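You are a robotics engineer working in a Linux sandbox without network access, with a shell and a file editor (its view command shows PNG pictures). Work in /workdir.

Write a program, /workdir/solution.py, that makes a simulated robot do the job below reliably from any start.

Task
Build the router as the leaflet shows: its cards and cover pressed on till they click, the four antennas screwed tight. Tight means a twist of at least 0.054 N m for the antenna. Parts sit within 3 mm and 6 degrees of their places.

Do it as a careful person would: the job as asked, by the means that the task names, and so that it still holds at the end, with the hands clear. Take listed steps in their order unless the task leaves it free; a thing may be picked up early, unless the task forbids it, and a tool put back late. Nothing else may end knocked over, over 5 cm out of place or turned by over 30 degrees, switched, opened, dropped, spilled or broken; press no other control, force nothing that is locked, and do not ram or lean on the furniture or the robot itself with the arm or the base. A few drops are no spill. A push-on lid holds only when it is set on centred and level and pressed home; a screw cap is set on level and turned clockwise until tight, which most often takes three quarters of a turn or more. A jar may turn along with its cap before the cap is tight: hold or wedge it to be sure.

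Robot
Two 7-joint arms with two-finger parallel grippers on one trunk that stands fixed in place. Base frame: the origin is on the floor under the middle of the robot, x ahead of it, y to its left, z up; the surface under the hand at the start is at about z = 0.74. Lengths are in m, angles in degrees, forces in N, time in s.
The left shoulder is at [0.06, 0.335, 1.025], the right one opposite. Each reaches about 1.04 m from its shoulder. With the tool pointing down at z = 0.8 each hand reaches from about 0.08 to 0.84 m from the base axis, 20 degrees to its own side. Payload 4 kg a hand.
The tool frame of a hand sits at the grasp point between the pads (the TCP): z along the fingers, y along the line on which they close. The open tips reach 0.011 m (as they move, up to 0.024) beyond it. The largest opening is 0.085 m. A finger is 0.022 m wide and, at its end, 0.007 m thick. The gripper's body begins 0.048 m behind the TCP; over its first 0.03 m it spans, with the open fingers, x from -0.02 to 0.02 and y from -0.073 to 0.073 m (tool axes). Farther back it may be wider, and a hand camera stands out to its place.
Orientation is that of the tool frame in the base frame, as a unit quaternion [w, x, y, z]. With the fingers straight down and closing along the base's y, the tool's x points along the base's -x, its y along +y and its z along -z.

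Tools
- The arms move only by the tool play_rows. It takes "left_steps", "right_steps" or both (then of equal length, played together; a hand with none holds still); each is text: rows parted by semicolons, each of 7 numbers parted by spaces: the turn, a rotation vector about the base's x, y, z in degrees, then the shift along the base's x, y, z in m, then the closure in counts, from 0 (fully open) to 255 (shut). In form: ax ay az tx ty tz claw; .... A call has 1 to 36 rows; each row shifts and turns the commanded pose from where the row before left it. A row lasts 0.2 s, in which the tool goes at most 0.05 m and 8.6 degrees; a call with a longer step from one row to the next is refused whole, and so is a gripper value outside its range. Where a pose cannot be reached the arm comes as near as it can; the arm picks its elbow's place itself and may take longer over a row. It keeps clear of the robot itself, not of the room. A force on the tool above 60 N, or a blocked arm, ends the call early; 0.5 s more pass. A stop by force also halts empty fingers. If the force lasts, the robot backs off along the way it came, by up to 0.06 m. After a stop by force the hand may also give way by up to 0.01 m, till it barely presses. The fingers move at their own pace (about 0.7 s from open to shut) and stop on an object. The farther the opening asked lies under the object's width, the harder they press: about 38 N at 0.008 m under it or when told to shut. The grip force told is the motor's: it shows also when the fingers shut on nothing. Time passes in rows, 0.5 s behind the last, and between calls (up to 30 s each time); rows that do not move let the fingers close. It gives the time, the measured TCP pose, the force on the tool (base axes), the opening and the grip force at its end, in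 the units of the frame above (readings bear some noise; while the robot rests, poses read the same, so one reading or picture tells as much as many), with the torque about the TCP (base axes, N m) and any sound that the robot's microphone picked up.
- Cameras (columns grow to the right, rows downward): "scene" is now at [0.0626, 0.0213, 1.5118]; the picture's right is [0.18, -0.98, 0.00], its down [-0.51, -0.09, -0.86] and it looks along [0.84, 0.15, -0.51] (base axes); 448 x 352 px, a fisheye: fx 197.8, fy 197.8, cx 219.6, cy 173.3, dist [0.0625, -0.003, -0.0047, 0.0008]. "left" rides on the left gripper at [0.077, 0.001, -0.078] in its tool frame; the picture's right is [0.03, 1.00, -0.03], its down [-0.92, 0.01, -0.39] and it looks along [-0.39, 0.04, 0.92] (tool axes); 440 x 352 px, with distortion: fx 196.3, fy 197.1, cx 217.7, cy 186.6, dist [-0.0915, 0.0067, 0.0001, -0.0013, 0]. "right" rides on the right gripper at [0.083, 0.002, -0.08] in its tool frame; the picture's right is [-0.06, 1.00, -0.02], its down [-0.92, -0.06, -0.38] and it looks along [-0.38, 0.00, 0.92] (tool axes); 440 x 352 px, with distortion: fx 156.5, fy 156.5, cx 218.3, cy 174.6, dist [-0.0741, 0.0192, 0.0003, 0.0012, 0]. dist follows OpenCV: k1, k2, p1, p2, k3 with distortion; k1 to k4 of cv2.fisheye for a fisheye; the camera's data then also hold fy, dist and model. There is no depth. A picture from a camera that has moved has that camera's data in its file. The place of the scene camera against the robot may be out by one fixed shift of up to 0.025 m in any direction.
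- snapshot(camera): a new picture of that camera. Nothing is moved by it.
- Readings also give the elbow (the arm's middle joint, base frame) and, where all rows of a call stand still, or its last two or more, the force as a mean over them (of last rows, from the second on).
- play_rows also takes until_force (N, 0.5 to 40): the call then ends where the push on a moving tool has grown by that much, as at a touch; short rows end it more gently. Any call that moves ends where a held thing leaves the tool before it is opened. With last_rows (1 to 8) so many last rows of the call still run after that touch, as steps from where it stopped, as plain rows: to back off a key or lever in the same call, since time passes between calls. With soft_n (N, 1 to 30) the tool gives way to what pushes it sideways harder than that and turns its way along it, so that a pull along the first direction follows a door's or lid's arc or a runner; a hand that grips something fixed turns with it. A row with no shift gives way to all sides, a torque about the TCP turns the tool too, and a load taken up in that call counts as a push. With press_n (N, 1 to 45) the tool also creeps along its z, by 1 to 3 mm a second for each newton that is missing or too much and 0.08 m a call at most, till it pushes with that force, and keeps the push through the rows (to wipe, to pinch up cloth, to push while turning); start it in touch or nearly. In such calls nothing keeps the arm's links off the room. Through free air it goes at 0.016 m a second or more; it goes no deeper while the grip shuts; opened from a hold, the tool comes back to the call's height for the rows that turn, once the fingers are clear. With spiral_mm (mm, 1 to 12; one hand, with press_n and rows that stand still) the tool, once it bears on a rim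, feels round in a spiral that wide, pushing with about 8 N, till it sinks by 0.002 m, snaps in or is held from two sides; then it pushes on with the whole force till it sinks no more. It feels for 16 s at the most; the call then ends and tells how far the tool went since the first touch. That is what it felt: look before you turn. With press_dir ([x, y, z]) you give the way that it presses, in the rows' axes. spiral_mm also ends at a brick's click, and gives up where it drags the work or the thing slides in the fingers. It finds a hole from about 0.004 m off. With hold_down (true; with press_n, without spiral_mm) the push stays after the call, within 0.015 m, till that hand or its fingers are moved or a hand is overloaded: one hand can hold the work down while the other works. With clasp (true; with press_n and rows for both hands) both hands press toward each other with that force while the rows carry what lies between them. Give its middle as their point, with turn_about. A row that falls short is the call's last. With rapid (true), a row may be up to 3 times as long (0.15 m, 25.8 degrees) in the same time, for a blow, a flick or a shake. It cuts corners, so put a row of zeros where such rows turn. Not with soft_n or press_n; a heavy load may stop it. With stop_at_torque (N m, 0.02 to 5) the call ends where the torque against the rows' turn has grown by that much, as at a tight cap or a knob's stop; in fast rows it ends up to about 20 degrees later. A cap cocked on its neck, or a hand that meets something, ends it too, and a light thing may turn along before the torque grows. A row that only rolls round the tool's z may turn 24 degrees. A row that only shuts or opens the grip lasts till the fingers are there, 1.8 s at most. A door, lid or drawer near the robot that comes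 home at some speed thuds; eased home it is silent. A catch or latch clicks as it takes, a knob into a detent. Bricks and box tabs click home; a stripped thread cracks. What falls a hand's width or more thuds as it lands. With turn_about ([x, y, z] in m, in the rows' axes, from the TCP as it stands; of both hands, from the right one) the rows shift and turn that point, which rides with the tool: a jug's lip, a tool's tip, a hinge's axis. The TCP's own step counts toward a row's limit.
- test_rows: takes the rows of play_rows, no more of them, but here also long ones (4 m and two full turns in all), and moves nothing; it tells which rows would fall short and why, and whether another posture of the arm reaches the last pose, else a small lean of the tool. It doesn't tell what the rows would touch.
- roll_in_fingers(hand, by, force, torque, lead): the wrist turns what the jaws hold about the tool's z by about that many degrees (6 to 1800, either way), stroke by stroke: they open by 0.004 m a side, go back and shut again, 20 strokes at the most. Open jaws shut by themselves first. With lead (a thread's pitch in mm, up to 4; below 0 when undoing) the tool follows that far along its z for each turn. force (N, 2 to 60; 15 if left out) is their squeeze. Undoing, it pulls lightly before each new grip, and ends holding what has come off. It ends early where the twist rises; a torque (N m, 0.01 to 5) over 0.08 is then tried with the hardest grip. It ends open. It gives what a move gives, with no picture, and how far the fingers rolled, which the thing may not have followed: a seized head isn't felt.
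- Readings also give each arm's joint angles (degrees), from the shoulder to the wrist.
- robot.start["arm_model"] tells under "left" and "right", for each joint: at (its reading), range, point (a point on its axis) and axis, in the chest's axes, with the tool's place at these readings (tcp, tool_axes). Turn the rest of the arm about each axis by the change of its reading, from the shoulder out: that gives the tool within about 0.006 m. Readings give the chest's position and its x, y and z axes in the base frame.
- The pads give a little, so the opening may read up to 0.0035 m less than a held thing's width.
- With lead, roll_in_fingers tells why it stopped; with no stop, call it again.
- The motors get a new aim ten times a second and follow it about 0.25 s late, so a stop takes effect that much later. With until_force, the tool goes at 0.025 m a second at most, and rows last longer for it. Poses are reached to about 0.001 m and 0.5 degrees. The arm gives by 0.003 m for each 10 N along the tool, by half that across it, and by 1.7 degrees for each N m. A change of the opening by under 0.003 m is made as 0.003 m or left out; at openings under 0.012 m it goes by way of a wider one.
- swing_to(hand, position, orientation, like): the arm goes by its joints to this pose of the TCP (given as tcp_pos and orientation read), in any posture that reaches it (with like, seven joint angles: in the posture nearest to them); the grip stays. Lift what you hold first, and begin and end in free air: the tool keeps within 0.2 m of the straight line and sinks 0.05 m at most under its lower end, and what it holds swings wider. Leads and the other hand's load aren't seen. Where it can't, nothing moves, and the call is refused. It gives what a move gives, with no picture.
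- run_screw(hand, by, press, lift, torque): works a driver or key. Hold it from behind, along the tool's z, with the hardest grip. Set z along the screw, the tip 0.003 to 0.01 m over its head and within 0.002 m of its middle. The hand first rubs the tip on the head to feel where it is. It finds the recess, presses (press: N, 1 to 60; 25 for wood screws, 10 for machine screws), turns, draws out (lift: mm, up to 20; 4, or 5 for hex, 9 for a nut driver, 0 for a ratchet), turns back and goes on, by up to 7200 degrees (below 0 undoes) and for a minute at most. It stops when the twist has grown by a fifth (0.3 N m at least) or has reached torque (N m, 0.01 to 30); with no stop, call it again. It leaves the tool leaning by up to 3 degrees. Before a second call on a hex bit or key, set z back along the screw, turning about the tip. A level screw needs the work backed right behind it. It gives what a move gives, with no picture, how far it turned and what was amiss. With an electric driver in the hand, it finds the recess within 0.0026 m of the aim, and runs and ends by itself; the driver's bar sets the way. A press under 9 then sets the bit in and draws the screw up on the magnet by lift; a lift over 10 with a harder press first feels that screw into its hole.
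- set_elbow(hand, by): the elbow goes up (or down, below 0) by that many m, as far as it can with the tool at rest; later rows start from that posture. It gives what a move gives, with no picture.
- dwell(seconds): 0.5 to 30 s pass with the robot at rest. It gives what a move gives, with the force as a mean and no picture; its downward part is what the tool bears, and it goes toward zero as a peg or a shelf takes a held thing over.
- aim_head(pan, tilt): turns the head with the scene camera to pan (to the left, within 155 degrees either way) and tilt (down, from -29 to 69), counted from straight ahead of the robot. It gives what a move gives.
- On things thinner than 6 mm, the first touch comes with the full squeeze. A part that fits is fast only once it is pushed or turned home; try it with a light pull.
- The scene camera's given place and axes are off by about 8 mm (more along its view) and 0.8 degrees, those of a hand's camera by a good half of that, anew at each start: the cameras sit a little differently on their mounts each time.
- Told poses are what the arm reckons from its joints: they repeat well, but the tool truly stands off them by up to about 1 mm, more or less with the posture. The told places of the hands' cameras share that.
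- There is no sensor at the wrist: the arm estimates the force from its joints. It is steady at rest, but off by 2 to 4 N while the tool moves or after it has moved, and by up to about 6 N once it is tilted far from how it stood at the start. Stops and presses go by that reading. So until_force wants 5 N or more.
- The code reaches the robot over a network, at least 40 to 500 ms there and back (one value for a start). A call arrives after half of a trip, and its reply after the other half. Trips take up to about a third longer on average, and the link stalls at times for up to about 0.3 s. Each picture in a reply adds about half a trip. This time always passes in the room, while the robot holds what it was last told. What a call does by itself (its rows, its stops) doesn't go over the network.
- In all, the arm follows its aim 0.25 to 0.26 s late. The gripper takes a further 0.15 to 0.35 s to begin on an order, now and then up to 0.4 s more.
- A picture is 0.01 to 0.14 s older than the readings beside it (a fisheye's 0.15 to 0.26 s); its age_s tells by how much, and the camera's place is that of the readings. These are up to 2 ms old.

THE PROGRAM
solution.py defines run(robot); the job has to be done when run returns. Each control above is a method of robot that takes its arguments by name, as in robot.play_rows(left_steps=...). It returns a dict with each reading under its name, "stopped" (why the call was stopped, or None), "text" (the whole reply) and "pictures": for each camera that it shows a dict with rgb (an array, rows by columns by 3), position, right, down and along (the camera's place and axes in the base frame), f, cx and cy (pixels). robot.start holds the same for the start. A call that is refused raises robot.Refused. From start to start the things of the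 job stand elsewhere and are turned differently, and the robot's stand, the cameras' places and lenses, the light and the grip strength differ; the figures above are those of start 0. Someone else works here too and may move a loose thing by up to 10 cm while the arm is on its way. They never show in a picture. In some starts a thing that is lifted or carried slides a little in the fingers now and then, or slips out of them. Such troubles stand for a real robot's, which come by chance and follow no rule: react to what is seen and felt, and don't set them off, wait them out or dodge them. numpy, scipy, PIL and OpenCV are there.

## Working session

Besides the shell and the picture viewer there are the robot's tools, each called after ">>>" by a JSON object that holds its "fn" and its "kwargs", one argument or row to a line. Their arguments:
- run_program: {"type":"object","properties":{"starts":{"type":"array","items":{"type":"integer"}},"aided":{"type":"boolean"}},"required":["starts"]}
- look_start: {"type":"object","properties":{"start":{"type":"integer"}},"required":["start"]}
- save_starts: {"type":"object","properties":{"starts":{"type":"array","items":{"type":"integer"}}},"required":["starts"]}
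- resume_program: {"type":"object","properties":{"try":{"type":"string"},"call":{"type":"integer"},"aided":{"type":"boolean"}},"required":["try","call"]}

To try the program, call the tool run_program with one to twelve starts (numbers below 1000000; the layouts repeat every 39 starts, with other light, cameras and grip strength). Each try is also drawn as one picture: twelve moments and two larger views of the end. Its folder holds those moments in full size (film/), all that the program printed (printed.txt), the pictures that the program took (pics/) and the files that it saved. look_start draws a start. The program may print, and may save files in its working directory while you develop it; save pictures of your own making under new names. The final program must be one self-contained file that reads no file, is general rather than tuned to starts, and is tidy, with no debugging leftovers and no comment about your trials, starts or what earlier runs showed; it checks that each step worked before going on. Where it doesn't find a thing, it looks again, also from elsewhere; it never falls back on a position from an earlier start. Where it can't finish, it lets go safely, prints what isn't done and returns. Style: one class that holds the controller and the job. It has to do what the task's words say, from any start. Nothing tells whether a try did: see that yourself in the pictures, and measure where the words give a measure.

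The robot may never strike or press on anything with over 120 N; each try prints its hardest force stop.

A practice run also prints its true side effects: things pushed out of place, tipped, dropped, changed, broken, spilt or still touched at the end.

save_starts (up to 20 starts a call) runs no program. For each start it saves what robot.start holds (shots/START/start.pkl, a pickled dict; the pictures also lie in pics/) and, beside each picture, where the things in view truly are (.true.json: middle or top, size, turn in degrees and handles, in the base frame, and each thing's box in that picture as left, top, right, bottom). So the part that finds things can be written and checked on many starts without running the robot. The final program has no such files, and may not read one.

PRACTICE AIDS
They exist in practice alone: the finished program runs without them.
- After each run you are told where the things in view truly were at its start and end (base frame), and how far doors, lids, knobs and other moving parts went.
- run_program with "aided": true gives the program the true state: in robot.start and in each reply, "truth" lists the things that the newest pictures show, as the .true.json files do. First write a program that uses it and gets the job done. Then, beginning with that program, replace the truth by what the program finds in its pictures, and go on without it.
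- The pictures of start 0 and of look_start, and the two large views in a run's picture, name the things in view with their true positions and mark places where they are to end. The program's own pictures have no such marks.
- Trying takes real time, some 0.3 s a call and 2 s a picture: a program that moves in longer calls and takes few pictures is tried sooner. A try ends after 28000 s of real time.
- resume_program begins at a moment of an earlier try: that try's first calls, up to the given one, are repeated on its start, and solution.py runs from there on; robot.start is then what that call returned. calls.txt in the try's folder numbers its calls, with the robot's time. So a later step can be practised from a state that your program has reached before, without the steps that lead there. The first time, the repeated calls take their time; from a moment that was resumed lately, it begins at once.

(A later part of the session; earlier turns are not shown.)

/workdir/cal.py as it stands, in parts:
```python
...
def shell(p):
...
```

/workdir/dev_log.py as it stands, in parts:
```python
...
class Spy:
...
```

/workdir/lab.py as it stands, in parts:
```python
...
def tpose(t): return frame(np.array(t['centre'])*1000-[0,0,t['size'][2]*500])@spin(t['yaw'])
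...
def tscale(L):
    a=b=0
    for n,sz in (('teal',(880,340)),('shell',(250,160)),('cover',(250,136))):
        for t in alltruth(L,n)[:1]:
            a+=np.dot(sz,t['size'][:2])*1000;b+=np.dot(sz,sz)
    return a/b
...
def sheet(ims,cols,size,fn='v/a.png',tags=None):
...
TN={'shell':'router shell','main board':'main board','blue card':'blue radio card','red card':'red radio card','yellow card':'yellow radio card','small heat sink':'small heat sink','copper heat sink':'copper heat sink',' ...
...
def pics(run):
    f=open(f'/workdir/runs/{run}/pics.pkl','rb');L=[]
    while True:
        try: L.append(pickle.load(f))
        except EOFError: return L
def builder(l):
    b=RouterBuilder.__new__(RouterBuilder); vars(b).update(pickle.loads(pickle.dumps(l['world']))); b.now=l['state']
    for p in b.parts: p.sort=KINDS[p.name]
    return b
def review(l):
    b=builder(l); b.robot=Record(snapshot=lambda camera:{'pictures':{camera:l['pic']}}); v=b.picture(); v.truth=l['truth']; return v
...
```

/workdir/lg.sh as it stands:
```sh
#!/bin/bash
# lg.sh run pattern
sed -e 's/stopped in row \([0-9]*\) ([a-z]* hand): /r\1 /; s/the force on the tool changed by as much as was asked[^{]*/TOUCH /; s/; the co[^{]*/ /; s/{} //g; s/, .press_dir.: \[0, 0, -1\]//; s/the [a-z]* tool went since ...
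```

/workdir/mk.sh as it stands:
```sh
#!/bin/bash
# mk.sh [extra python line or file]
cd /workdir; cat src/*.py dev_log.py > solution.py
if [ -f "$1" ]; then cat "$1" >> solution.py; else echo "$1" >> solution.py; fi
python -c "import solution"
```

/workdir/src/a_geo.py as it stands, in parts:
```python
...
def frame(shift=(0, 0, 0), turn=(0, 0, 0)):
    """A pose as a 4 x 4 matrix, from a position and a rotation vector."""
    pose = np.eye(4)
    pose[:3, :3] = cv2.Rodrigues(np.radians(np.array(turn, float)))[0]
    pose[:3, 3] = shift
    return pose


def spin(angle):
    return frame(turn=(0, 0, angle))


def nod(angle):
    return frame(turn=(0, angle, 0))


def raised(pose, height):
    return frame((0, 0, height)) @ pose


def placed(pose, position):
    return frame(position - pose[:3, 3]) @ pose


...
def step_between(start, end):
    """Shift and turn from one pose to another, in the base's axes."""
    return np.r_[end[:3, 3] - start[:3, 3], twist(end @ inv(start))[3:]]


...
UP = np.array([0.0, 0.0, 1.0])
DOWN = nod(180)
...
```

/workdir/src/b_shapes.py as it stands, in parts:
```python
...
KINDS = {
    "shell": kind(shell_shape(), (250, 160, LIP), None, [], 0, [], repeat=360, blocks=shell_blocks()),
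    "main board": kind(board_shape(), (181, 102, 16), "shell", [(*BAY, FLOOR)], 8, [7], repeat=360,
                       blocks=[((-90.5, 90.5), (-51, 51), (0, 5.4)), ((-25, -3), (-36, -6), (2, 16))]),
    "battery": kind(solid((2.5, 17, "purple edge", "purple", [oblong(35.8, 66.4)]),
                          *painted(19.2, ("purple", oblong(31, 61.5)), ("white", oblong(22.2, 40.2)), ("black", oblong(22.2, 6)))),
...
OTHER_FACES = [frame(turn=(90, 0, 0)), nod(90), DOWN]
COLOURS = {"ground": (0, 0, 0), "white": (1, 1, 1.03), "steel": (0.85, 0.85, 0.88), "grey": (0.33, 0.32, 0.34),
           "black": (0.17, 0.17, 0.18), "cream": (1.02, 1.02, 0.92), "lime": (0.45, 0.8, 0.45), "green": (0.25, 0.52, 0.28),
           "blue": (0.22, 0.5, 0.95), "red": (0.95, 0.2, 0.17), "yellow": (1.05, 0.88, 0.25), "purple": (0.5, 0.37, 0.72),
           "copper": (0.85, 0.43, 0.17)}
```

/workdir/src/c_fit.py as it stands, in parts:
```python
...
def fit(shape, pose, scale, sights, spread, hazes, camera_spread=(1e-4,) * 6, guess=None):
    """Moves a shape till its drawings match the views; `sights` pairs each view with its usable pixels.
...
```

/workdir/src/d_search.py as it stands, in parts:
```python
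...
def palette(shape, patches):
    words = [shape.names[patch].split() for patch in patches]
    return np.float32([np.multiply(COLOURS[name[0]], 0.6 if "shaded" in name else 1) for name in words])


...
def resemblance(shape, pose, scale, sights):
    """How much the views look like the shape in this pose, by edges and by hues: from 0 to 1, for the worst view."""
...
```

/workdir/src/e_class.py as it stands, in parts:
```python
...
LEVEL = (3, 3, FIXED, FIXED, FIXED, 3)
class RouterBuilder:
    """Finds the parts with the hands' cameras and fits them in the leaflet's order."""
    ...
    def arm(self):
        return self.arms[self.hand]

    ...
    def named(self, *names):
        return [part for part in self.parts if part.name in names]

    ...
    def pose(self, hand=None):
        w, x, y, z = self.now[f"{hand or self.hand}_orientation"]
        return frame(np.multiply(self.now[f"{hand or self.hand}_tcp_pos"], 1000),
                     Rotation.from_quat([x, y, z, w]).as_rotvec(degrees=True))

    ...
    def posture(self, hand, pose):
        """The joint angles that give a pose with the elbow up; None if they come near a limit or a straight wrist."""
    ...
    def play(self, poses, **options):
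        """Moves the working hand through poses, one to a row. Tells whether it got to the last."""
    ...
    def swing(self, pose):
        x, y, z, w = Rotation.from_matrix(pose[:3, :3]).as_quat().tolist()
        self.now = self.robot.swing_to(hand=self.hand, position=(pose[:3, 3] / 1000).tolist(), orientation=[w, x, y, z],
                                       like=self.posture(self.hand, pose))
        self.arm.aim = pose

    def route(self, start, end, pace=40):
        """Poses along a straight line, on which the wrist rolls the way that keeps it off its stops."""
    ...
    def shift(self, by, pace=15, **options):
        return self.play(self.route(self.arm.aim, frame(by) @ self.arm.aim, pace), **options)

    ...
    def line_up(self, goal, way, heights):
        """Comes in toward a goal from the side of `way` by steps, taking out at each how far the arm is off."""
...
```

```bash
cd /workdir && cat > t11.py <<'E'
from lab import *
for s in (0,1,3,8,14):
    L=pics(f'012_start{s}'); b=builder(L[-1])
    out={}
    for l in L:
        for t in l['truth']:
            if any(k in t['name'] for k in('shell','main board','blue','teal','cover')): out[t['name']]=(t['centre'][2],t['size'])
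    print(s,round(b.scale,3),round(tscale(L),3),b.shell.pose[2,3].round(1),b.named('main board')[0].pose[2,3].round(1),{k[-6:]:v for k,v in out.items()})
E
python t11.py; cat runs/012_start0/printed.txt | cut -c1-300
```

```text
0 0.928 0.926 746.5 755.6 {' board': (0.75, [0.815, 0.315, 0.02]), 'o card': (0.762, [0.028, 0.039, 0.008]), ' cover': (0.761, [0.231, 0.126, 0.029]), ' shell': (0.759, [0.231, 0.148, 0.024])}
1 0.994 0.989 755.5 765.3 {' board': (0.759, [0.871, 0.336, 0.022]), 'o card': (0.773, [0.03, 0.042, 0.009]), ' cover': (0.772, [0.247, 0.135, 0.031]), ' shell': (0.769, [0.247, 0.158, 0.026])}
3 0.965 0.965 748.6 758.1 {' board': (0.752, [0.849, 0.328, 0.021]), 'o card': (0.765, [0.029, 0.041, 0.009]), ' cover': (0.764, [0.241, 0.131, 0.03]), ' shell': (0.762, [0.241, 0.154, 0.025])}
8 0.952 0.95 755.6 764.9 {' board': (0.76, [0.836, 0.323, 0.021]), 'o card': (0.773, [0.029, 0.04, 0.009]), ' cover': (0.772, [0.238, 0.129, 0.029]), ' shell': (0.769, [0.238, 0.152, 0.025])}
14 0.955 0.949 754.3 763.7 {' board': (0.758, [0.835, 0.323, 0.021]), 'o card': (0.783, [0.028, 0.04, 0.009]), ' cover': (0.77, [0.237, 0.129, 0.029]), ' shell': (0.768, [0.237, 0.152, 0.025])}
Stopped: the blue card won't go into its place.
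Not done: battery, blue card, red card, yellow card, copper heat sink, fan, light guide, small heat sink, small heat sink, cover, antenna, antenna, antenna, antenna.
wall 715 sim 515 pics 77
```

```bash
cd /workdir && for s in 0 1 3 8 14; do echo == $s; ./lg.sh runs/012_start$s/moves.txt '.' | sed -n '/=== install main/,/=== install blue/p' | grep -E "refine main|sits|spiral|feel|take" | cut -c1-200; done; cat shots/0/pics/000_left.true.json | head -40
```

```text
== 0
[88 p41 t185] refine main board 0.83 2 [517. -247. 752.] err [-0.4 -0.2 -0.8] yaw 0.2 tilt 3.6/4
[88 p41 t185] sits main board False [325.71 -153.73 -3.98] 3.6 -2.9
[92 p42 t194] refine main board 0.73 3 [517. -247. 752.] err [-0.4 -0.5 -0.5] yaw 0.4 tilt 4.0/4
[97 p42 t202] feel [-0.19 0.35 -0.47 -0.18 -0.05 0.39]
[99 p42 t205] take main board True 20.5 [49. 68. -9. 34. 6. 75. -48.]
[106 p43 t216] feel [0.85 -0.04 6.36 -0. -0.61 0.32]
[107 p43 t230] play_ l {press_n: 8, spiral_mm: 3} r3 it sank and bears again, or is held from two sides {went: [-0.0065, -0.0006, -0.0042]} F [-0.1, 0.3, -0.5] [663.1 84.1 787.9] w 0.0205 37.4
[113 p45 t236] refine main board 0.81 2 [685. 70. 756.] err [-0.2 -0.8 -1. ] yaw 0.2 tilt 0.0/0
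[113 p45 t236] sits main board True [0.68 -1.36 0. ] 0.0 0.0
== 1
[79 p37 t175] refine main board 0.82 2 [422. -159. 757.] err [-0.3 1. -1.9] yaw 0.2 tilt 13.3/12
[79 p37 t175] sits main board False [222.41 -185.76 -8.06] 13.3 -2.2
[83 p38 t185] refine main board 0.70 3 [421. -159. 758.] err [-0.5 0.7 -1.4] yaw 0.2 tilt 12.7/12
[88 p38 t192] feel [0.11 0.68 0.01 0.06 -0.12 0.13]
[90 p38 t195] take main board True 0.0 [57. 47. -7. 83. 23. 47. -76.]
[94 p40 t199] refine main board 0.80 2 [420. -157. 758.] err [-1.1 0.4 -1.4] yaw -0.4 tilt 12.9/12
[94 p40 t199] sits main board False [221.01 -187.58 -7.53] 12.9 -1.8
[96 p41 t202] refine main board 0.77 3 [420. -158. 758.] err [-1.2 0.3 -1.3] yaw -0.4 tilt 12.5/12
[101 p41 t209] feel [-0.79 -0.72 -0.13 0.14 0.07 -0.25]
[103 p41 t212] take main board True 21.5 [54. 47. -12. 83. 27. 48. -79.]
[112 p42 t223] feel [0.53 -0.49 7.28 0.26 -0.41 0.14]
[113 p42 t240] play_ l {press_n: 8, spiral_mm: 3} {went: [-0.0015, -0.0004, -0.0072]} F [-5.3, -1.0, 7.2] [578.8 80.4 795.8] w 0.022 44.1
[119 p44 t246] refine main board 0.79 2 [602. 67. 765.] err [-1.2 -0.5 -0.8] yaw -0.3 tilt 0.0/0
[119 p44 t246] sits main board True [0.1 -0.6 0. ] 0.0 0.4
== 3
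[75 p35 t181] refine main board 0.80 2 [432. -365. 752.] err [0.4 0.7 -0.9] yaw 0.3 tilt 11.8/12
[75 p35 t181] sits main board False [376.08 -182.43 -6.57] 11.8 -179.8
[77 p36 t184] refine main board 0.77 3 [432. -365. 752.] err [0.4 0.5 -0.8] yaw 0.2 tilt 12.0/12
[82 p36 t191] feel [-0.02 -0.33 0.38 0.09 0.13 0.1 ]
[84 p36 t194] take main board True 21.3 [-8. 30. 0. 117. -1. 32. 11.]
[93 p37 t210] feel [-0.15 0.19 -0.19 -0.08 -0.09 -0.2 ]
[99 p39 t220] refine main board 0.82 2 [601. 17. 758.] err [-1.4 0.5 -1.2] yaw 0.1 tilt 0.0/0
[99 p39 t220] sits main board True [-0.35 0.46 0. ] 0.0 0.0
== 8
[70 p33 t155] refine main board 0.87 2 [566. -424. 756.] err [-0.3 2.2 -0.8] yaw 0.2 tilt 0.0/0
[70 p33 t155] sits main board False [431.79 -128.86 -9.49] 0.0 -120.7
[72 p34 t158] refine main board 0.81 3 [566. -424. 756.] err [-0.4 2.2 -0.8] yaw 0.3 tilt 0.0/0
[77 p34 t164] feel [0.19 -0.45 -0.47 0.23 -0.06 -0.09]
[79 p34 t168] take main board True 28.3 [-10. 44. -1. 86. 1. 50. -18.]
[89 p35 t184] feel [0.45 0.13 4.16 0.4 -0.27 0.05]
[90 p35 t194] play_ r {press_n: 8, spiral_mm: 3} r3 it sank and bears again, or is held from two sides {went: [0.0, 0.0012, -0.0048]} F [0.3, 0.2, -0.1] [643.3 30.8 793.7] w 0.0283 43.5
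[96 p37 t201] refine main board 0.00 2 [664. 17. 765.] err [-1.7 -0.4 -1.5] yaw -0.2 tilt 0.0/0
[96 p37 t201] refine main board 0.00 2 [664. 17. 756.] err [-1.7 -0.1 -10.8] yaw 2.0 tilt 0.0/0
[96 p37 t201] refine main board 0.83 2 [664. 17. 768.] err [-2.1 -0. 1.2] yaw 0.2 tilt 0.6/0
[96 p37 t201] refine main board 0.04 2 [551. -34. 772.] err [-111.2 -51.5 4.1] yaw -5.4 tilt 32.9/0
[96 p37 t201] refine main board 0.07 2 [535. 41. 756.] err [-127. 22.3 -11.7] yaw -4.1 tilt 34.0/0
[96 p37 t201] refine main board 0.14 2 [732. 228. 748.] err [65.9 210.9 -18.4] yaw 0.8 tilt 0.0/0
[96 p37 t201] sits main board False [-0.6 -0.1 2.61] 0.6 -0.4
[98 p38 t210] refine main board 0.74 3 [664. 17. 765.] err [-2.3 0.5 -1.4] yaw 0.2 tilt 0.0/0
[103 p38 t217] feel [0.32 0.63 -0.4 0. -0.12 0.02]
[105 p38 t220] take main board True 20.7 [30. 64. -5. 39. 4. 77. -30.]
[116 p39 t235] feel [1.24 0.06 5.6 0.38 -0.38 -0.23]
[117 p39 t245] play_ r {press_n: 8, spiral_mm: 3} r3 it sank and bears again, or is held from two sides {went: [-0.0027, -0.0024, -0.0065]} F [-0.1, 0.1, 1.7] [643.2 26.1 794.7] w 0.0213 43.7
[123 p41 t251] refine main board 0.00 2 [663. 16. 763.] err [-2.1 1.6 -2.9] yaw -0.2 tilt 2.3/0
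[123 p41 t251] refine main board 0.00 2 [663. 16. 756.] err [-2.1 1.6 -10.8] yaw -0.0 tilt 0.0/0
[123 p41 t251] refine main board 0.80 2 [663. 15. 767.] err [-2.1 1.2 0.5] yaw -0.8 tilt 0.8/0
[123 p41 t251] refine main board 0.03 2 [552. -37. 772.] err [-109.1 -51.7 4.6] yaw -6.9 tilt 32.8/0
[123 p41 t251] refine main board 0.05 2 [547. -46. 766.] err [-113.6 -61.7 -1.8] yaw -11.6 tilt 37.6/0
[123 p41 t251] refine main board 0.07 2 [742. -153. 776.] err [75.9 -165.9 9.7] yaw -4.5 tilt 12.5/0
[123 p41 t251] sits main board False [0.48 -0.97 1.99] 0.8 0.3
[125 p42 t259] refine main board 0.73 3 [663. 15. 765.] err [-2.3 1.3 -1.4] yaw -0.7 tilt 0.0/0
[130 p42 t266] feel [-0. 0.19 -1. -0.35 0.21 0.02]
[132 p42 t269] take main board True 20.7 [31. 64. -2. 39. 2. 77. -28.]
[140 p43 t279] feel [-0.64 0.42 -0.01 -0.19 0.04 -0.03]
[146 p45 t285] refine main board 0.83 2 [664. 16. 765.] err [-2.1 0.7 -1.4] yaw -0.2 tilt 0.0/0
[146 p45 t285] sits main board True [-0.3 0.01 0. ] 0.0 -0.3
== 14
[78 p37 t169] refine main board 0.82 2 [574. -175. 761.] err [1.3 -0.1 -0.4] yaw 0.1 tilt 0.7/0
[78 p37 t169] sits main board False [302.31 -151.26 -2.57] 0.7 165.7
[81 p38 t177] refine main board 0.79 3 [574. -175. 761.] err [1.1 -0.2 -0.1] yaw 0.3 tilt 0.2/0
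[86 p38 t184] feel [0.49 0.42 -0.59 -0.19 0.05 -0.13]
[88 p38 t187] take main board True 20.8 [39. 70. -33. 32. 38. 75. 133.]
[97 p39 t203] feel [0.06 -0.86 5.15 0.03 -0.2 0.07]
[98 p39 t220] play_ l {press_n: 8, spiral_mm: 3} {went: [-0.0018, 0.0015, -0.0051]} F [4.8, -3.8, 4.6] [686.6 148.5 794.9] w 0.0212 40.1
[105 p41 t228] refine main board 0.80 2 [707. 136. 764.] err [0.4 0.4 -0.7] yaw 0.5 tilt 0.0/0
[105 p41 t228] sits main board True [-0.52 -0.57 0. ] 0.0 -0.5
{"time_s": 0.0, "things": [{"name": "main board", "centre": [0.517, -0.246, 0.76], "size": [0.168, 0.094, 0.015], "yaw": -96.0, "tilt": 4, "foot_top_z": [0.747, 0.774], "box": [3, 155, 80, 201]}, {"name": "copper heat sink", "centre": [0.763, -0.149, 0.755], "size": [0.033, 0.033, 0.017], "yaw": 64.0, "tilt": 0, "foot_top_z": [0.747, 0.764]}, {"name": "small heat sink", "centre": [0.669, -0.172, 0.754], "size": [0.02, 0.02, 0.014], "yaw": -71.0, "tilt": 0, "foot_top_z": [0.747, 0.761], "box": [80, 230, 93, 241]}, {"name": "small heat sink", "centre": [0.619, -0.167, 0.754], "size": [0.02, 0.02, 0.014], "yaw": -113.0, "tilt": 0, "foot_top_z": [0.747, 0.761], "box": [77, 213, 89, 226]}, {"name": "cooling fan", "centre": [0.624, -0.293, 0.753], "size": [0.028, 0.028, 0.011], "yaw": 164.0, "tilt": 0, "foot_top_z": [0.747, 0.758], "box": [32, 212, 46, 227]}, {"name": "backup battery", "centre": [0.569, -0.395, 0.748], "size": [0.034, 0.063, 0.018], "yaw": -179.0, "tilt": 0, "foot_top_z": [0.74, 0.757], "box": [-14, 192, 14, 206]}, {"name": "light guide", "centre": [0.819, -0.201, 0.749], "size": [0.052, 0.008, 0.019], "yaw": -74.0, "tilt": 0, "foot_top_z": [0.74, 0.758]}, {"name": "blue radio card", "centre": [0.784, -0.302, 0.751], "size": [0.028, 0.039, 0.008], "yaw": 2.0, "tilt": 0, "foot_top_z": [0.747, 0.755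], "box": [47, 260, 65, 271]}, {"name": "red radio card", "centre": [0.806, -0.372, 0.744], "size": [0.028, 0.033, 0.008], "yaw": -63.0, "tilt": 0, "foot_top_z": [0.74, 0.748], "box": [32, 262, 48, 275]}, {"name": "yellow radio card", "centre": [0.714, -0.321, 0.751], "size": [0.028, 0.028, 0.008], "yaw": 145.0, "tilt": 0, "foot_top_z": [0.747, 0.755], "box": [35, 240, 49, 253]}, {"name": "router cover", "centre": [0.602, 0.322, 0.761], "size": [0.231, 0.126, 0.029], "yaw": -95.0, "tilt": 0, "foot_top_z": [0.747, 0.776], "box": [233, 185, 337, 241]}, {"name": "antenna", "centre": [0.759, 0.402, 0.812], "size": [0.012, 0.012, 0.13], "yaw": -69.0, "tilt": 0, "foot_top_z": [0.747, 0.877]}, {"name": "antenna", "centre": [0.759, 0.273, 0.812], "size": [0.012, 0.012, 0.13], "yaw": -144.0, "tilt": 0, "foot_top_z": [0.747, 0.877], "box": [253, 260, 270, 306]}, {"name": "antenna", "centre": [0.75, 0.23, 0.812], "size": [0.012, 0.012, 0.13], "yaw": -93.0, "tilt": 0, "foot_top_z": [0.747, 0.877], "box": [239, 261, 252, 304]}, {"name": "teal router board", "centre": [0.653, 0.05, 0.75], "size": [0.815, 0.315, 0.02], "yaw": -93.0, "tilt": 0, "foot_top_z": [0.74, 0.76], "box": [2, 160, 345, 276]}, {"name": "router shell", "centre": [0.69, 0.049, 0.759], "size": [0.231, 0.148, 0.024], "yaw": -93.0, "tilt": 0, "foot_top_z": [0.747, 0.771], "box": [122, 216, 220, 269]}]}
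```

```bash
cd /workdir && cat > t12.py <<'E'
from lab import *
ims=[];tags=[]
for s in (0,1,3,5,8,14):
    L=pics(f'012_start{s}')
    seen=[]
    for i,l in enumerate(L):
        if l['cam']!='right' or i<19: continue
        b=builder(l); v=review(l)
        for t in l['truth']:
            if t['name']=='small heat sink' and t['tilt']<2:
                P=tpose(t); d=norm(v.camera[:3,3]-P[:3,3]); ang=math.degrees(math.acos((v.camera[2,3]-P[2,3])/d))
                if ang<40 and len(seen)<5:
                    sh=KINDS['small heat sink'].shape
                    f=fit(sh,P,b.scale,[(v,v.clear)],LEVEL,(1.1,.5))
                    if not f.matches: continue
                    r=resemblance(sh,f.pose,b.scale,[(v,v.clear)]); m=f.matches[0]
                    dr=np.tensordot(m.drawn.share, palette(sh, m.drawn.patches), (0, 0))*v.white+m.drawn.share[0][...,None]*m.shades[0]
                    ims.append(np.hstack([m.rgb,m.rgb-m.rest,dr])); tags.append('%d d%.0f a%.0f r%.2f'%(s,d,ang,r)); seen.append(1)
sheet(ims,5,(300,100),'v/a.png',tags)
E
python t12.py
```

```text
(no output)
```

View /workdir/v/a.png

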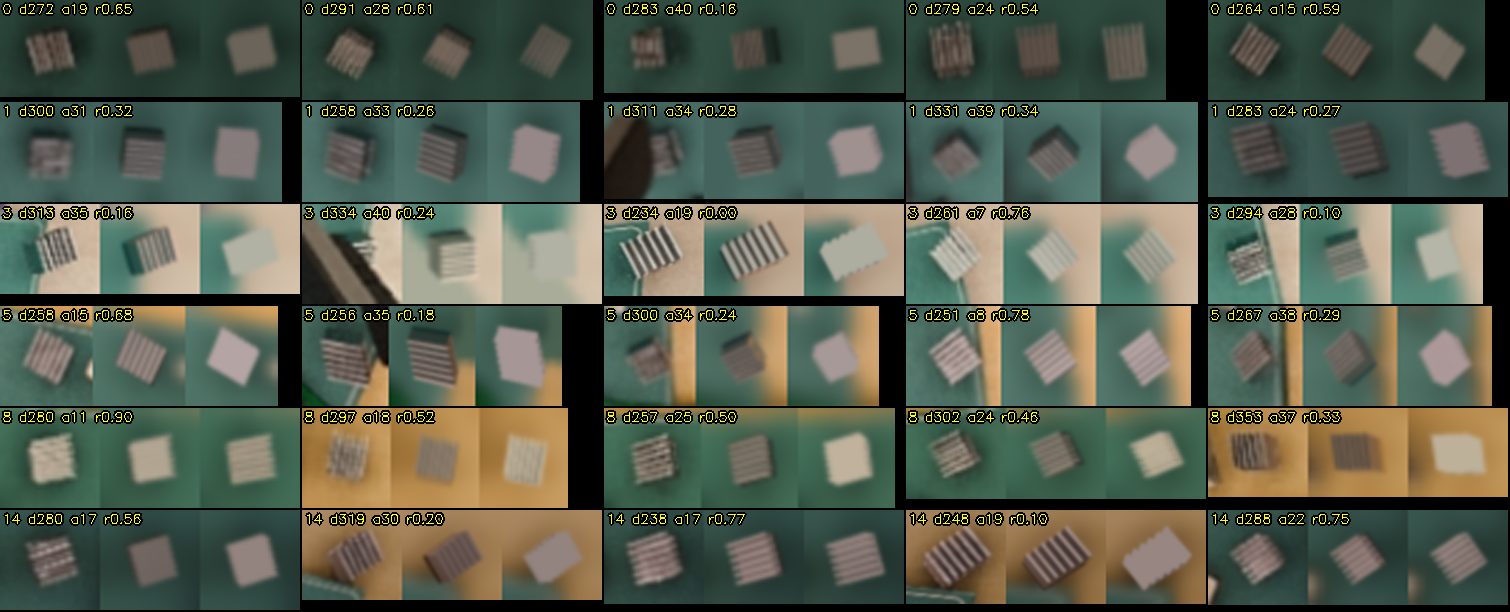

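```bash
cd /workdir && cat > t12.py <<'E'
from lab import *
import lab
def pal(f):
    def palette(shape, patches):
        words = [shape.names[patch].split() for patch in patches]
        return np.float32([np.multiply(COLOURS[name[0]], 0.6 if "shaded" in name else f if name[-1].isdigit() else 1) for name in words])
    return palette
R={}
for s in (0,1,3,5,8,14):
    L=pics(f'012_start{s}')
    for i,l in enumerate(L[:36]):
        if i<15: continue
        b=builder(l); v=review(l)
        for n in KINDS:
          for t in l['truth']:
            if t['name']==TN[n] and t['tilt']<2 and n not in('shell','main board'):
                P=tpose(t); d=norm(v.camera[:3,3]-P[:3,3]); ang=math.degrees(math.acos((v.camera[2,3]-P[2,3])/d))
                if ang<(40 if n!='antenna' else 55) and d<420:
                    sh=KINDS[n].shape
                    f=fit(sh,P,b.scale,[(v,v.clear)],LEVEL,(.5,))
                    if not f.matches or f.matches[0].usable.mean()<.95: continue
                    r=[]
                    for k in (1,.75,.6,.45):
                        lab.palette=pal(k); r.append(resemblance(sh,f.pose,b.scale,[(v,v.clear)]))
                    R.setdefault(n,[]).append(r)
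for n,r in R.items(): print(n.ljust(18),len(r),np.min(r,0),np.percentile(r,20,axis=0),np.median(r,0))
E
python t12.py
```

```text
cover              15 [0.61 0.61 0.61 0.62] [0.68 0.7  0.71 0.73] [0.74 0.75 0.75 0.75]
antenna            68 [0.69 0.71 0.73 0.73] [0.86 0.87 0.87 0.87] [0.89 0.9  0.9  0.9 ]
blue card          33 [0.85 0.88 0.88 0.89] [0.9  0.92 0.93 0.93] [0.91 0.94 0.95 0.95]
red card           33 [0.85 0.88 0.88 0.88] [0.88 0.91 0.93 0.93] [0.9  0.93 0.94 0.95]
yellow card        41 [0.79 0.85 0.88 0.89] [0.83 0.88 0.91 0.92] [0.87 0.91 0.93 0.94]
copper heat sink   33 [0.26 0.53 0.57 0.6 ] [0.5  0.69 0.77 0.81] [0.69 0.76 0.81 0.84]
light guide        38 [0.48 0.68 0.76 0.72] [0.62 0.79 0.84 0.81] [0.73 0.86 0.88 0.85]
small heat sink    90 [0.   0.3  0.38 0.39] [0.23 0.45 0.57 0.64] [0.35 0.57 0.68 0.73]
fan                46 [0.67 0.67 0.66 0.66] [0.8  0.79 0.79 0.78] [0.84 0.84 0.84 0.83]
battery            34 [0.71 0.82 0.85 0.85] [0.77 0.85 0.87 0.88] [0.83 0.89 0.9  0.9 ]
```

```bash
cd /workdir && sed -i 's/0.6 if "shaded" in name else 1) for name in words\])/0.55 if name[-1] in SHADED else 1) for name in words])/' src/d_search.py && sed -i 's/^COLOURS = /SHADED = ("shaded", "0", "1", "2", "3")\nCOLOURS = /' src/b_shapes.py && cat > x1.py <<'E'
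def ilc(b,goal,h,wig,n=3):
    target=raised(goal,h); aim=target
    for k in range(n):
        b.play([frame(w)@aim for w in wig])
        e=step_between(b.pose(),target)
        if norm(e[:2])<0.25: break
        aim=placed(frame(turn=e[3:]*0.7)@aim,aim[:3,3]+e[:3])
    return k
def run(robot):
    s=Spy(robot); b=s.b=RouterBuilder(s)
    for b.hand in ("left","right"): b.swing(b.arm.home)
    rng=np.random.default_rng(int(robot.start['left_tcp_pos'][0]*1e4))
    hel=[(r*math.cos(a),r*math.sin(a),z) for r,a,z in zip(np.linspace(3,0,17),np.arange(17)*math.pi/3,np.linspace(10,0,17))]
    R={}
    for i in range(3):
        while True:
            g=frame((rng.uniform(550,760),rng.uniform(-120,100),950))@spin(180+rng.uniform(-40,40))@nod(rng.choice([0,10,20]))@DOWN
            if b.posture('right',g) and b.posture('right',raised(g,40)): break
        for m in 'ABCD':
            b.play(b.route(b.arm.aim,frame((rng.uniform(-60,0),rng.uniform(-60,60),40))@g)); b.play(b.route(b.arm.aim,raised(g,15))); t=s.t
            if m=='A': b.line_up(g,UP,3.2+np.array([8,5,3.5,2.7,2]))
            if m=='B': ilc(b,g,5.2,[(0,0,9),(0,0,9),(0,0,6),(0,0,3),(0,0,1),(0,0,0)])
            if m=='C': ilc(b,g,5.2,[(0,-4,9),(0,-4,9),(0,-2,7),(0,0,5),(0,0,3),(0,0,1),(0,0,0)])
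            if m=='D': ilc(b,g,5.2,hel)
            e0=step_between(g,b.pose()); t=s.t-t
            b.shift(-UP*2.5,1,until_force=6); e1=step_between(g,b.pose())
            print(m,'%.0fs'%t,e0[:3],e1[:3],e1[3:].round(1))
E
./mk.sh x1.py
```

```text
(no output)
```

>>> {"fn": "run_program", "kwargs": {
  "starts": [0,1,3]
}}

```text
start 0: the program ran to its end; ended at 145 s after 77 calls; force stops 0; side effects: none; picture: runs/013_start0/film.png
truly, at the start (base frame, m): main board middle [0.517, -0.246, 0.76], turned -96.0 degrees; copper heat sink middle [0.763, -0.149, 0.755], turned 64.0 degrees; small heat sink middle [0.669, -0.172, 0.754], turned -71.0 degrees; small heat sink middle [0.619, -0.167, 0.754], turned -113.0 degrees; cooling fan middle [0.624, -0.293, 0.753], turned 164.0 degrees; backup battery middle [0.569, -0.395, 0.748], turned -179.0 degrees; light guide middle [0.819, -0.201, 0.749], turned -74.0 degrees; blue radio card middle [0.784, -0.302, 0.751], turned 2.0 degrees; red radio card middle [0.806, -0.372, 0.744], turned -63.0 degrees; yellow radio card middle [0.714, -0.321, 0.751], turned 145.0 degrees; router cover middle [0.602, 0.322, 0.761], turned -95.0 degrees; antenna middle [0.759, 0.402, 0.812], turned -69.0 degrees; antenna middle [0.759, 0.273, 0.812], turned -144.0 degrees; antenna middle [0.75, 0.23, 0.812], turned -93.0 degrees; teal router board middle [0.653, 0.05, 0.75], turned -93.0 degrees; router shell middle [0.69, 0.049, 0.759], turned -93.0 degrees
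truly, at the end (base frame, m): main board middle [0.517, -0.246, 0.76], turned -96.0 degrees; copper heat sink middle [0.763, -0.149, 0.755], turned 64.0 degrees; small heat sink middle [0.669, -0.172, 0.754], turned -71.0 degrees; small heat sink middle [0.619, -0.167, 0.754], turned -113.0 degrees; cooling fan middle [0.624, -0.293, 0.753], turned 164.0 degrees; backup battery middle [0.569, -0.395, 0.748], turned -179.0 degrees; light guide middle [0.819, -0.201, 0.749], turned -74.0 degrees; blue radio card middle [0.784, -0.302, 0.751], turned 2.0 degrees; red radio card middle [0.806, -0.372, 0.744], turned -63.0 degrees; yellow radio card middle [0.714, -0.321, 0.751], turned 145.0 degrees; router cover middle [0.602, 0.322, 0.761], turned -95.0 degrees; antenna middle [0.759, 0.402, 0.812], turned -69.0 degrees; antenna middle [0.739, 0.36, 0.812], turned 148.0 degrees; antenna middle [0.759, 0.273, 0.812], turned -144.0 degrees; antenna middle [0.75, 0.23, 0.812], turned -93.0 degrees; teal router board middle [0.653, 0.05, 0.75], turned -93.0 degrees
A 3s [-0.26 -0.03  6.6 ] [-0.16  0.17  4.3 ] [-0.  -0.1  0.1]
B 4s [0.24 0.07 5.2 ] [0.54 0.17 2.9 ] [-0.  -0.1  0.1]
C 6s [0.04 0.17 5.4 ] [0.04 0.07 2.7 ] [-0.  -0.1  0.1]
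D 12s [ 0.04 -0.83  6.3 ] [ 0.14 -0.83  3.4 ] [-0.  -0.1  0.1]
A 5s [-0.99  0.61  5.2 ] [-0.89  0.51  3.1 ] [-0.  0. -0.]
B 6s [0.31 0.01 5.9 ] [0.21 0.21 3.3 ] [-0.  0. -0.]
C 6s [-0.09  0.11  5.2 ] [-0.19 -0.29  3.4 ] [-0.  0. -0.]
D 12s [-0.39  1.01  5.3 ] [-0.49  0.81  2.9 ] [-0.   0.1 -0. ]
A 5s [ 0.43 -0.54  5.3 ] [-0.27 -0.54  2.8 ] [ 0.   0.3 -0.2]
B 6s [-0.27  0.06  4.6 ] [0.03 0.06 2.6 ] [-0.  -0.3 -0. ]
C 6s [ 0.03 -0.54  4.8 ] [-0.07 -0.44  2.9 ] [-0.4  0.1 -0. ]
D 12s [ 0.43 -0.14  5.3 ] [0.53 0.06 2.8 ] [ 0.  -0.1 -0. ]

start 1: the program ran to its end; ended at 120 s after 73 calls; force stops 0; side effects: none; picture: runs/013_start1/film.png
truly, at the start (base frame, m): main board middle [0.42, -0.16, 0.767], turned -91.0 degrees; copper heat sink middle [0.632, -0.158, 0.765], turned 168.0 degrees; small heat sink middle [0.546, -0.275, 0.764], turned 12.0 degrees; small heat sink middle [0.484, -0.334, 0.764], turned 128.0 degrees; cooling fan middle [0.729, -0.296, 0.762], turned -4.0 degrees; backup battery middle [0.63, -0.315, 0.766], turned -132.0 degrees; light guide middle [0.711, -0.206, 0.766], turned 56.0 degrees; blue radio card middle [0.553, -0.166, 0.761], turned -131.0 degrees; red radio card middle [0.422, -0.321, 0.761], turned 125.0 degrees; yellow radio card middle [0.575, -0.338, 0.761], turned -99.0 degrees; router cover middle [0.49, 0.328, 0.772], turned -90.0 degrees; antenna middle [0.635, 0.414, 0.825], turned -68.0 degrees; antenna middle [0.626, 0.356, 0.825], turned -47.0 degrees; antenna middle [0.636, 0.289, 0.825], turned 46.0 degrees; antenna middle [0.656, 0.243, 0.825], turned -88.0 degrees; router shell middle [0.608, 0.044, 0.769], turned -88.0 degrees
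truly, at the end (base frame, m): main board middle [0.42, -0.16, 0.767], turned -91.0 degrees; copper heat sink middle [0.632, -0.158, 0.765], turned 168.0 degrees; small heat sink middle [0.546, -0.275, 0.764], turned 12.0 degrees; small heat sink middle [0.484, -0.334, 0.764], turned 128.0 degrees; cooling fan middle [0.729, -0.296, 0.762], turned -4.0 degrees; backup battery middle [0.63, -0.315, 0.766], turned -132.0 degrees; light guide middle [0.711, -0.206, 0.766], turned 56.0 degrees; blue radio card middle [0.553, -0.166, 0.761], turned -131.0 degrees; red radio card middle [0.422, -0.321, 0.761], turned 125.0 degrees; yellow radio card middle [0.575, -0.338, 0.761], turned -99.0 degrees; router cover middle [0.49, 0.328, 0.772], turned -90.0 degrees; antenna middle [0.635, 0.414, 0.825], turned -68.0 degrees; antenna middle [0.626, 0.356, 0.825], turned -47.0 degrees; antenna middle [0.636, 0.289, 0.825], turned 46.0 degrees; antenna middle [0.656, 0.243, 0.825], turned -88.0 degrees; router shell middle [0.608, 0.044, 0.769], turned -88.0 degrees
A 3s [-0.06  0.02  6.3 ] [-0.16  0.32  3.3 ] [ 0.4  0.  -0.1]
B 5s [0.14 0.12 5.5 ] [0.14 0.02 3.2 ] [-0.1  0.1 -0.1]
C 6s [ 0.44 -0.08  5.2 ] [ 0.54 -0.18  2.8 ] [-0.   0.1 -0.1]
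D 12s [ 0.74 -0.18  5.8 ] [0.54 0.02 3.6 ] [-0.   0.1 -0.1]
A 4s [-0.    0.25  5.4 ] [-0.9   0.45  2.3 ] [ 0.1 -0.1 -0.1]
B 4s [-0.2  -0.05  4.8 ] [-0.1   0.05  2.5 ] [-0.  -0.1 -0.1]
C 4s [-0.1   0.05  4.8 ] [0.1  0.25 2.8 ] [ 0.1 -0.1 -0.1]
D 4s [0.2  0.05 6.8 ] [-0.    0.15  4.8 ] [ 0.1 -0.1 -0.1]
A 4s [-0.14 -0.39  5.4 ] [-0.04 -0.29  2.6 ] [-0.4  0.   0. ]
B 5s [-0.14 -0.19  5.4 ] [-0.14  0.21  3.1 ] [ 0.1 -0.   0. ]
C 6s [-0.54  0.11  5.2 ] [-0.54 -0.59  3.1 ] [ 0.1 -0.   0. ]
D 8s [-0.04 -0.09  6.2 ] [ 0.26 -0.29  3.1 ] [ 0.1 -0.   0. ]

start 3: the program ran to its end; ended at 131 s after 71 calls; force stops 0; side effects: none; picture: runs/013_start3/film.png
truly, at the start (base frame, m): main board middle [0.43, -0.366, 0.76], turned 92.0 degrees; copper heat sink middle [0.625, -0.321, 0.758], turned -165.0 degrees; small heat sink middle [0.724, -0.426, 0.757], turned -61.0 degrees; small heat sink middle [0.55, -0.418, 0.757], turned -171.0 degrees; cooling fan middle [0.594, -0.365, 0.755], turned 145.0 degrees; backup battery middle [0.752, -0.353, 0.757], turned 17.0 degrees; light guide middle [0.736, -0.298, 0.759], turned 70.0 degrees; blue radio card middle [0.587, -0.283, 0.754], turned -60.0 degrees; red radio card middle [0.41, -0.131, 0.754], turned -52.0 degrees; yellow radio card middle [0.393, -0.071, 0.75], turned 15.0 degrees; router cover middle [0.49, 0.269, 0.764], turned -90.0 degrees; antenna middle [0.667, 0.355, 0.817], turned 176.0 degrees; antenna middle [0.623, 0.299, 0.817], turned 62.0 degrees; antenna middle [0.643, 0.275, 0.817], turned -163.0 degrees; antenna middle [0.652, 0.187, 0.817], turned -88.0 degrees; teal router board middle [0.568, -0.008, 0.752], turned -88.0 degrees
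truly, at the end (base frame, m): main board middle [0.43, -0.366, 0.76], turned 92.0 degrees; copper heat sink middle [0.625, -0.321, 0.758], turned -165.0 degrees; small heat sink middle [0.724, -0.426, 0.757], turned -61.0 degrees; small heat sink middle [0.55, -0.418, 0.757], turned -171.0 degrees; cooling fan middle [0.594, -0.365, 0.755], turned 145.0 degrees; backup battery middle [0.752, -0.353, 0.757], turned 17.0 degrees; light guide middle [0.736, -0.298, 0.759], turned 70.0 degrees; blue radio card middle [0.587, -0.283, 0.754], turned -60.0 degrees; red radio card middle [0.41, -0.131, 0.754], turned -52.0 degrees; yellow radio card middle [0.393, -0.071, 0.75], turned 15.0 degrees; router cover middle [0.49, 0.269, 0.764], turned -90.0 degrees; antenna middle [0.667, 0.355, 0.817], turned 176.0 degrees; antenna middle [0.623, 0.299, 0.817], turned 62.0 degrees; antenna middle [0.643, 0.275, 0.817], turned -163.0 degrees; antenna middle [0.652, 0.187, 0.817], turned -88.0 degrees; router shell middle [0.606, -0.007, 0.762], turned -88.0 degrees
A 3s [-0.21 -0.03  7.4 ] [-0.01  0.07  4.6 ] [-0.2 -0.1  0.4]
B 6s [-0.11  0.57  5.1 ] [-0.11  0.67  3.2 ] [ 0.  -0.1 -0.1]
C 4s [-0.01 -0.23  5.1 ] [ 0.29 -0.13  3.1 ] [ 0.  -0.1 -0.1]
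D 4s [-0.21  0.07  5.7 ] [-0.01 -0.03  3.7 ] [ 0.  -0.1 -0.1]
A 5s [-0.06 -0.27  5.1 ] [-0.36 -0.37  2.8 ] [ 0.2 -0.2 -0. ]
B 6s [ 0.04 -0.07  4.9 ] [-0.06  0.23  2.9 ] [-0.  -0.1  0.1]
C 6s [0.04 0.03 5.2 ] [-0.16  0.13  3.1 ] [-0.  -0.1  0.1]
D 8s [-0.06  0.03  4.9 ] [-0.06  0.03  2.9 ] [-0.  -0.1  0.1]
A 3s [-0.1   0.25  6.6 ] [-0.    0.65  3.8 ] [0. 0. 0.]
B 4s [-0.    0.05  5.4 ] [-0.4  -0.45  2.6 ] [0. 0. 0.]
C 6s [ 0.1  -0.05  5.5 ] [0.1  0.05 2.5 ] [0. 0. 0.]
D 12s [-0.1   0.25  5.8 ] [-0.4  -0.85  3.1 ] [0. 0. 0.]
```

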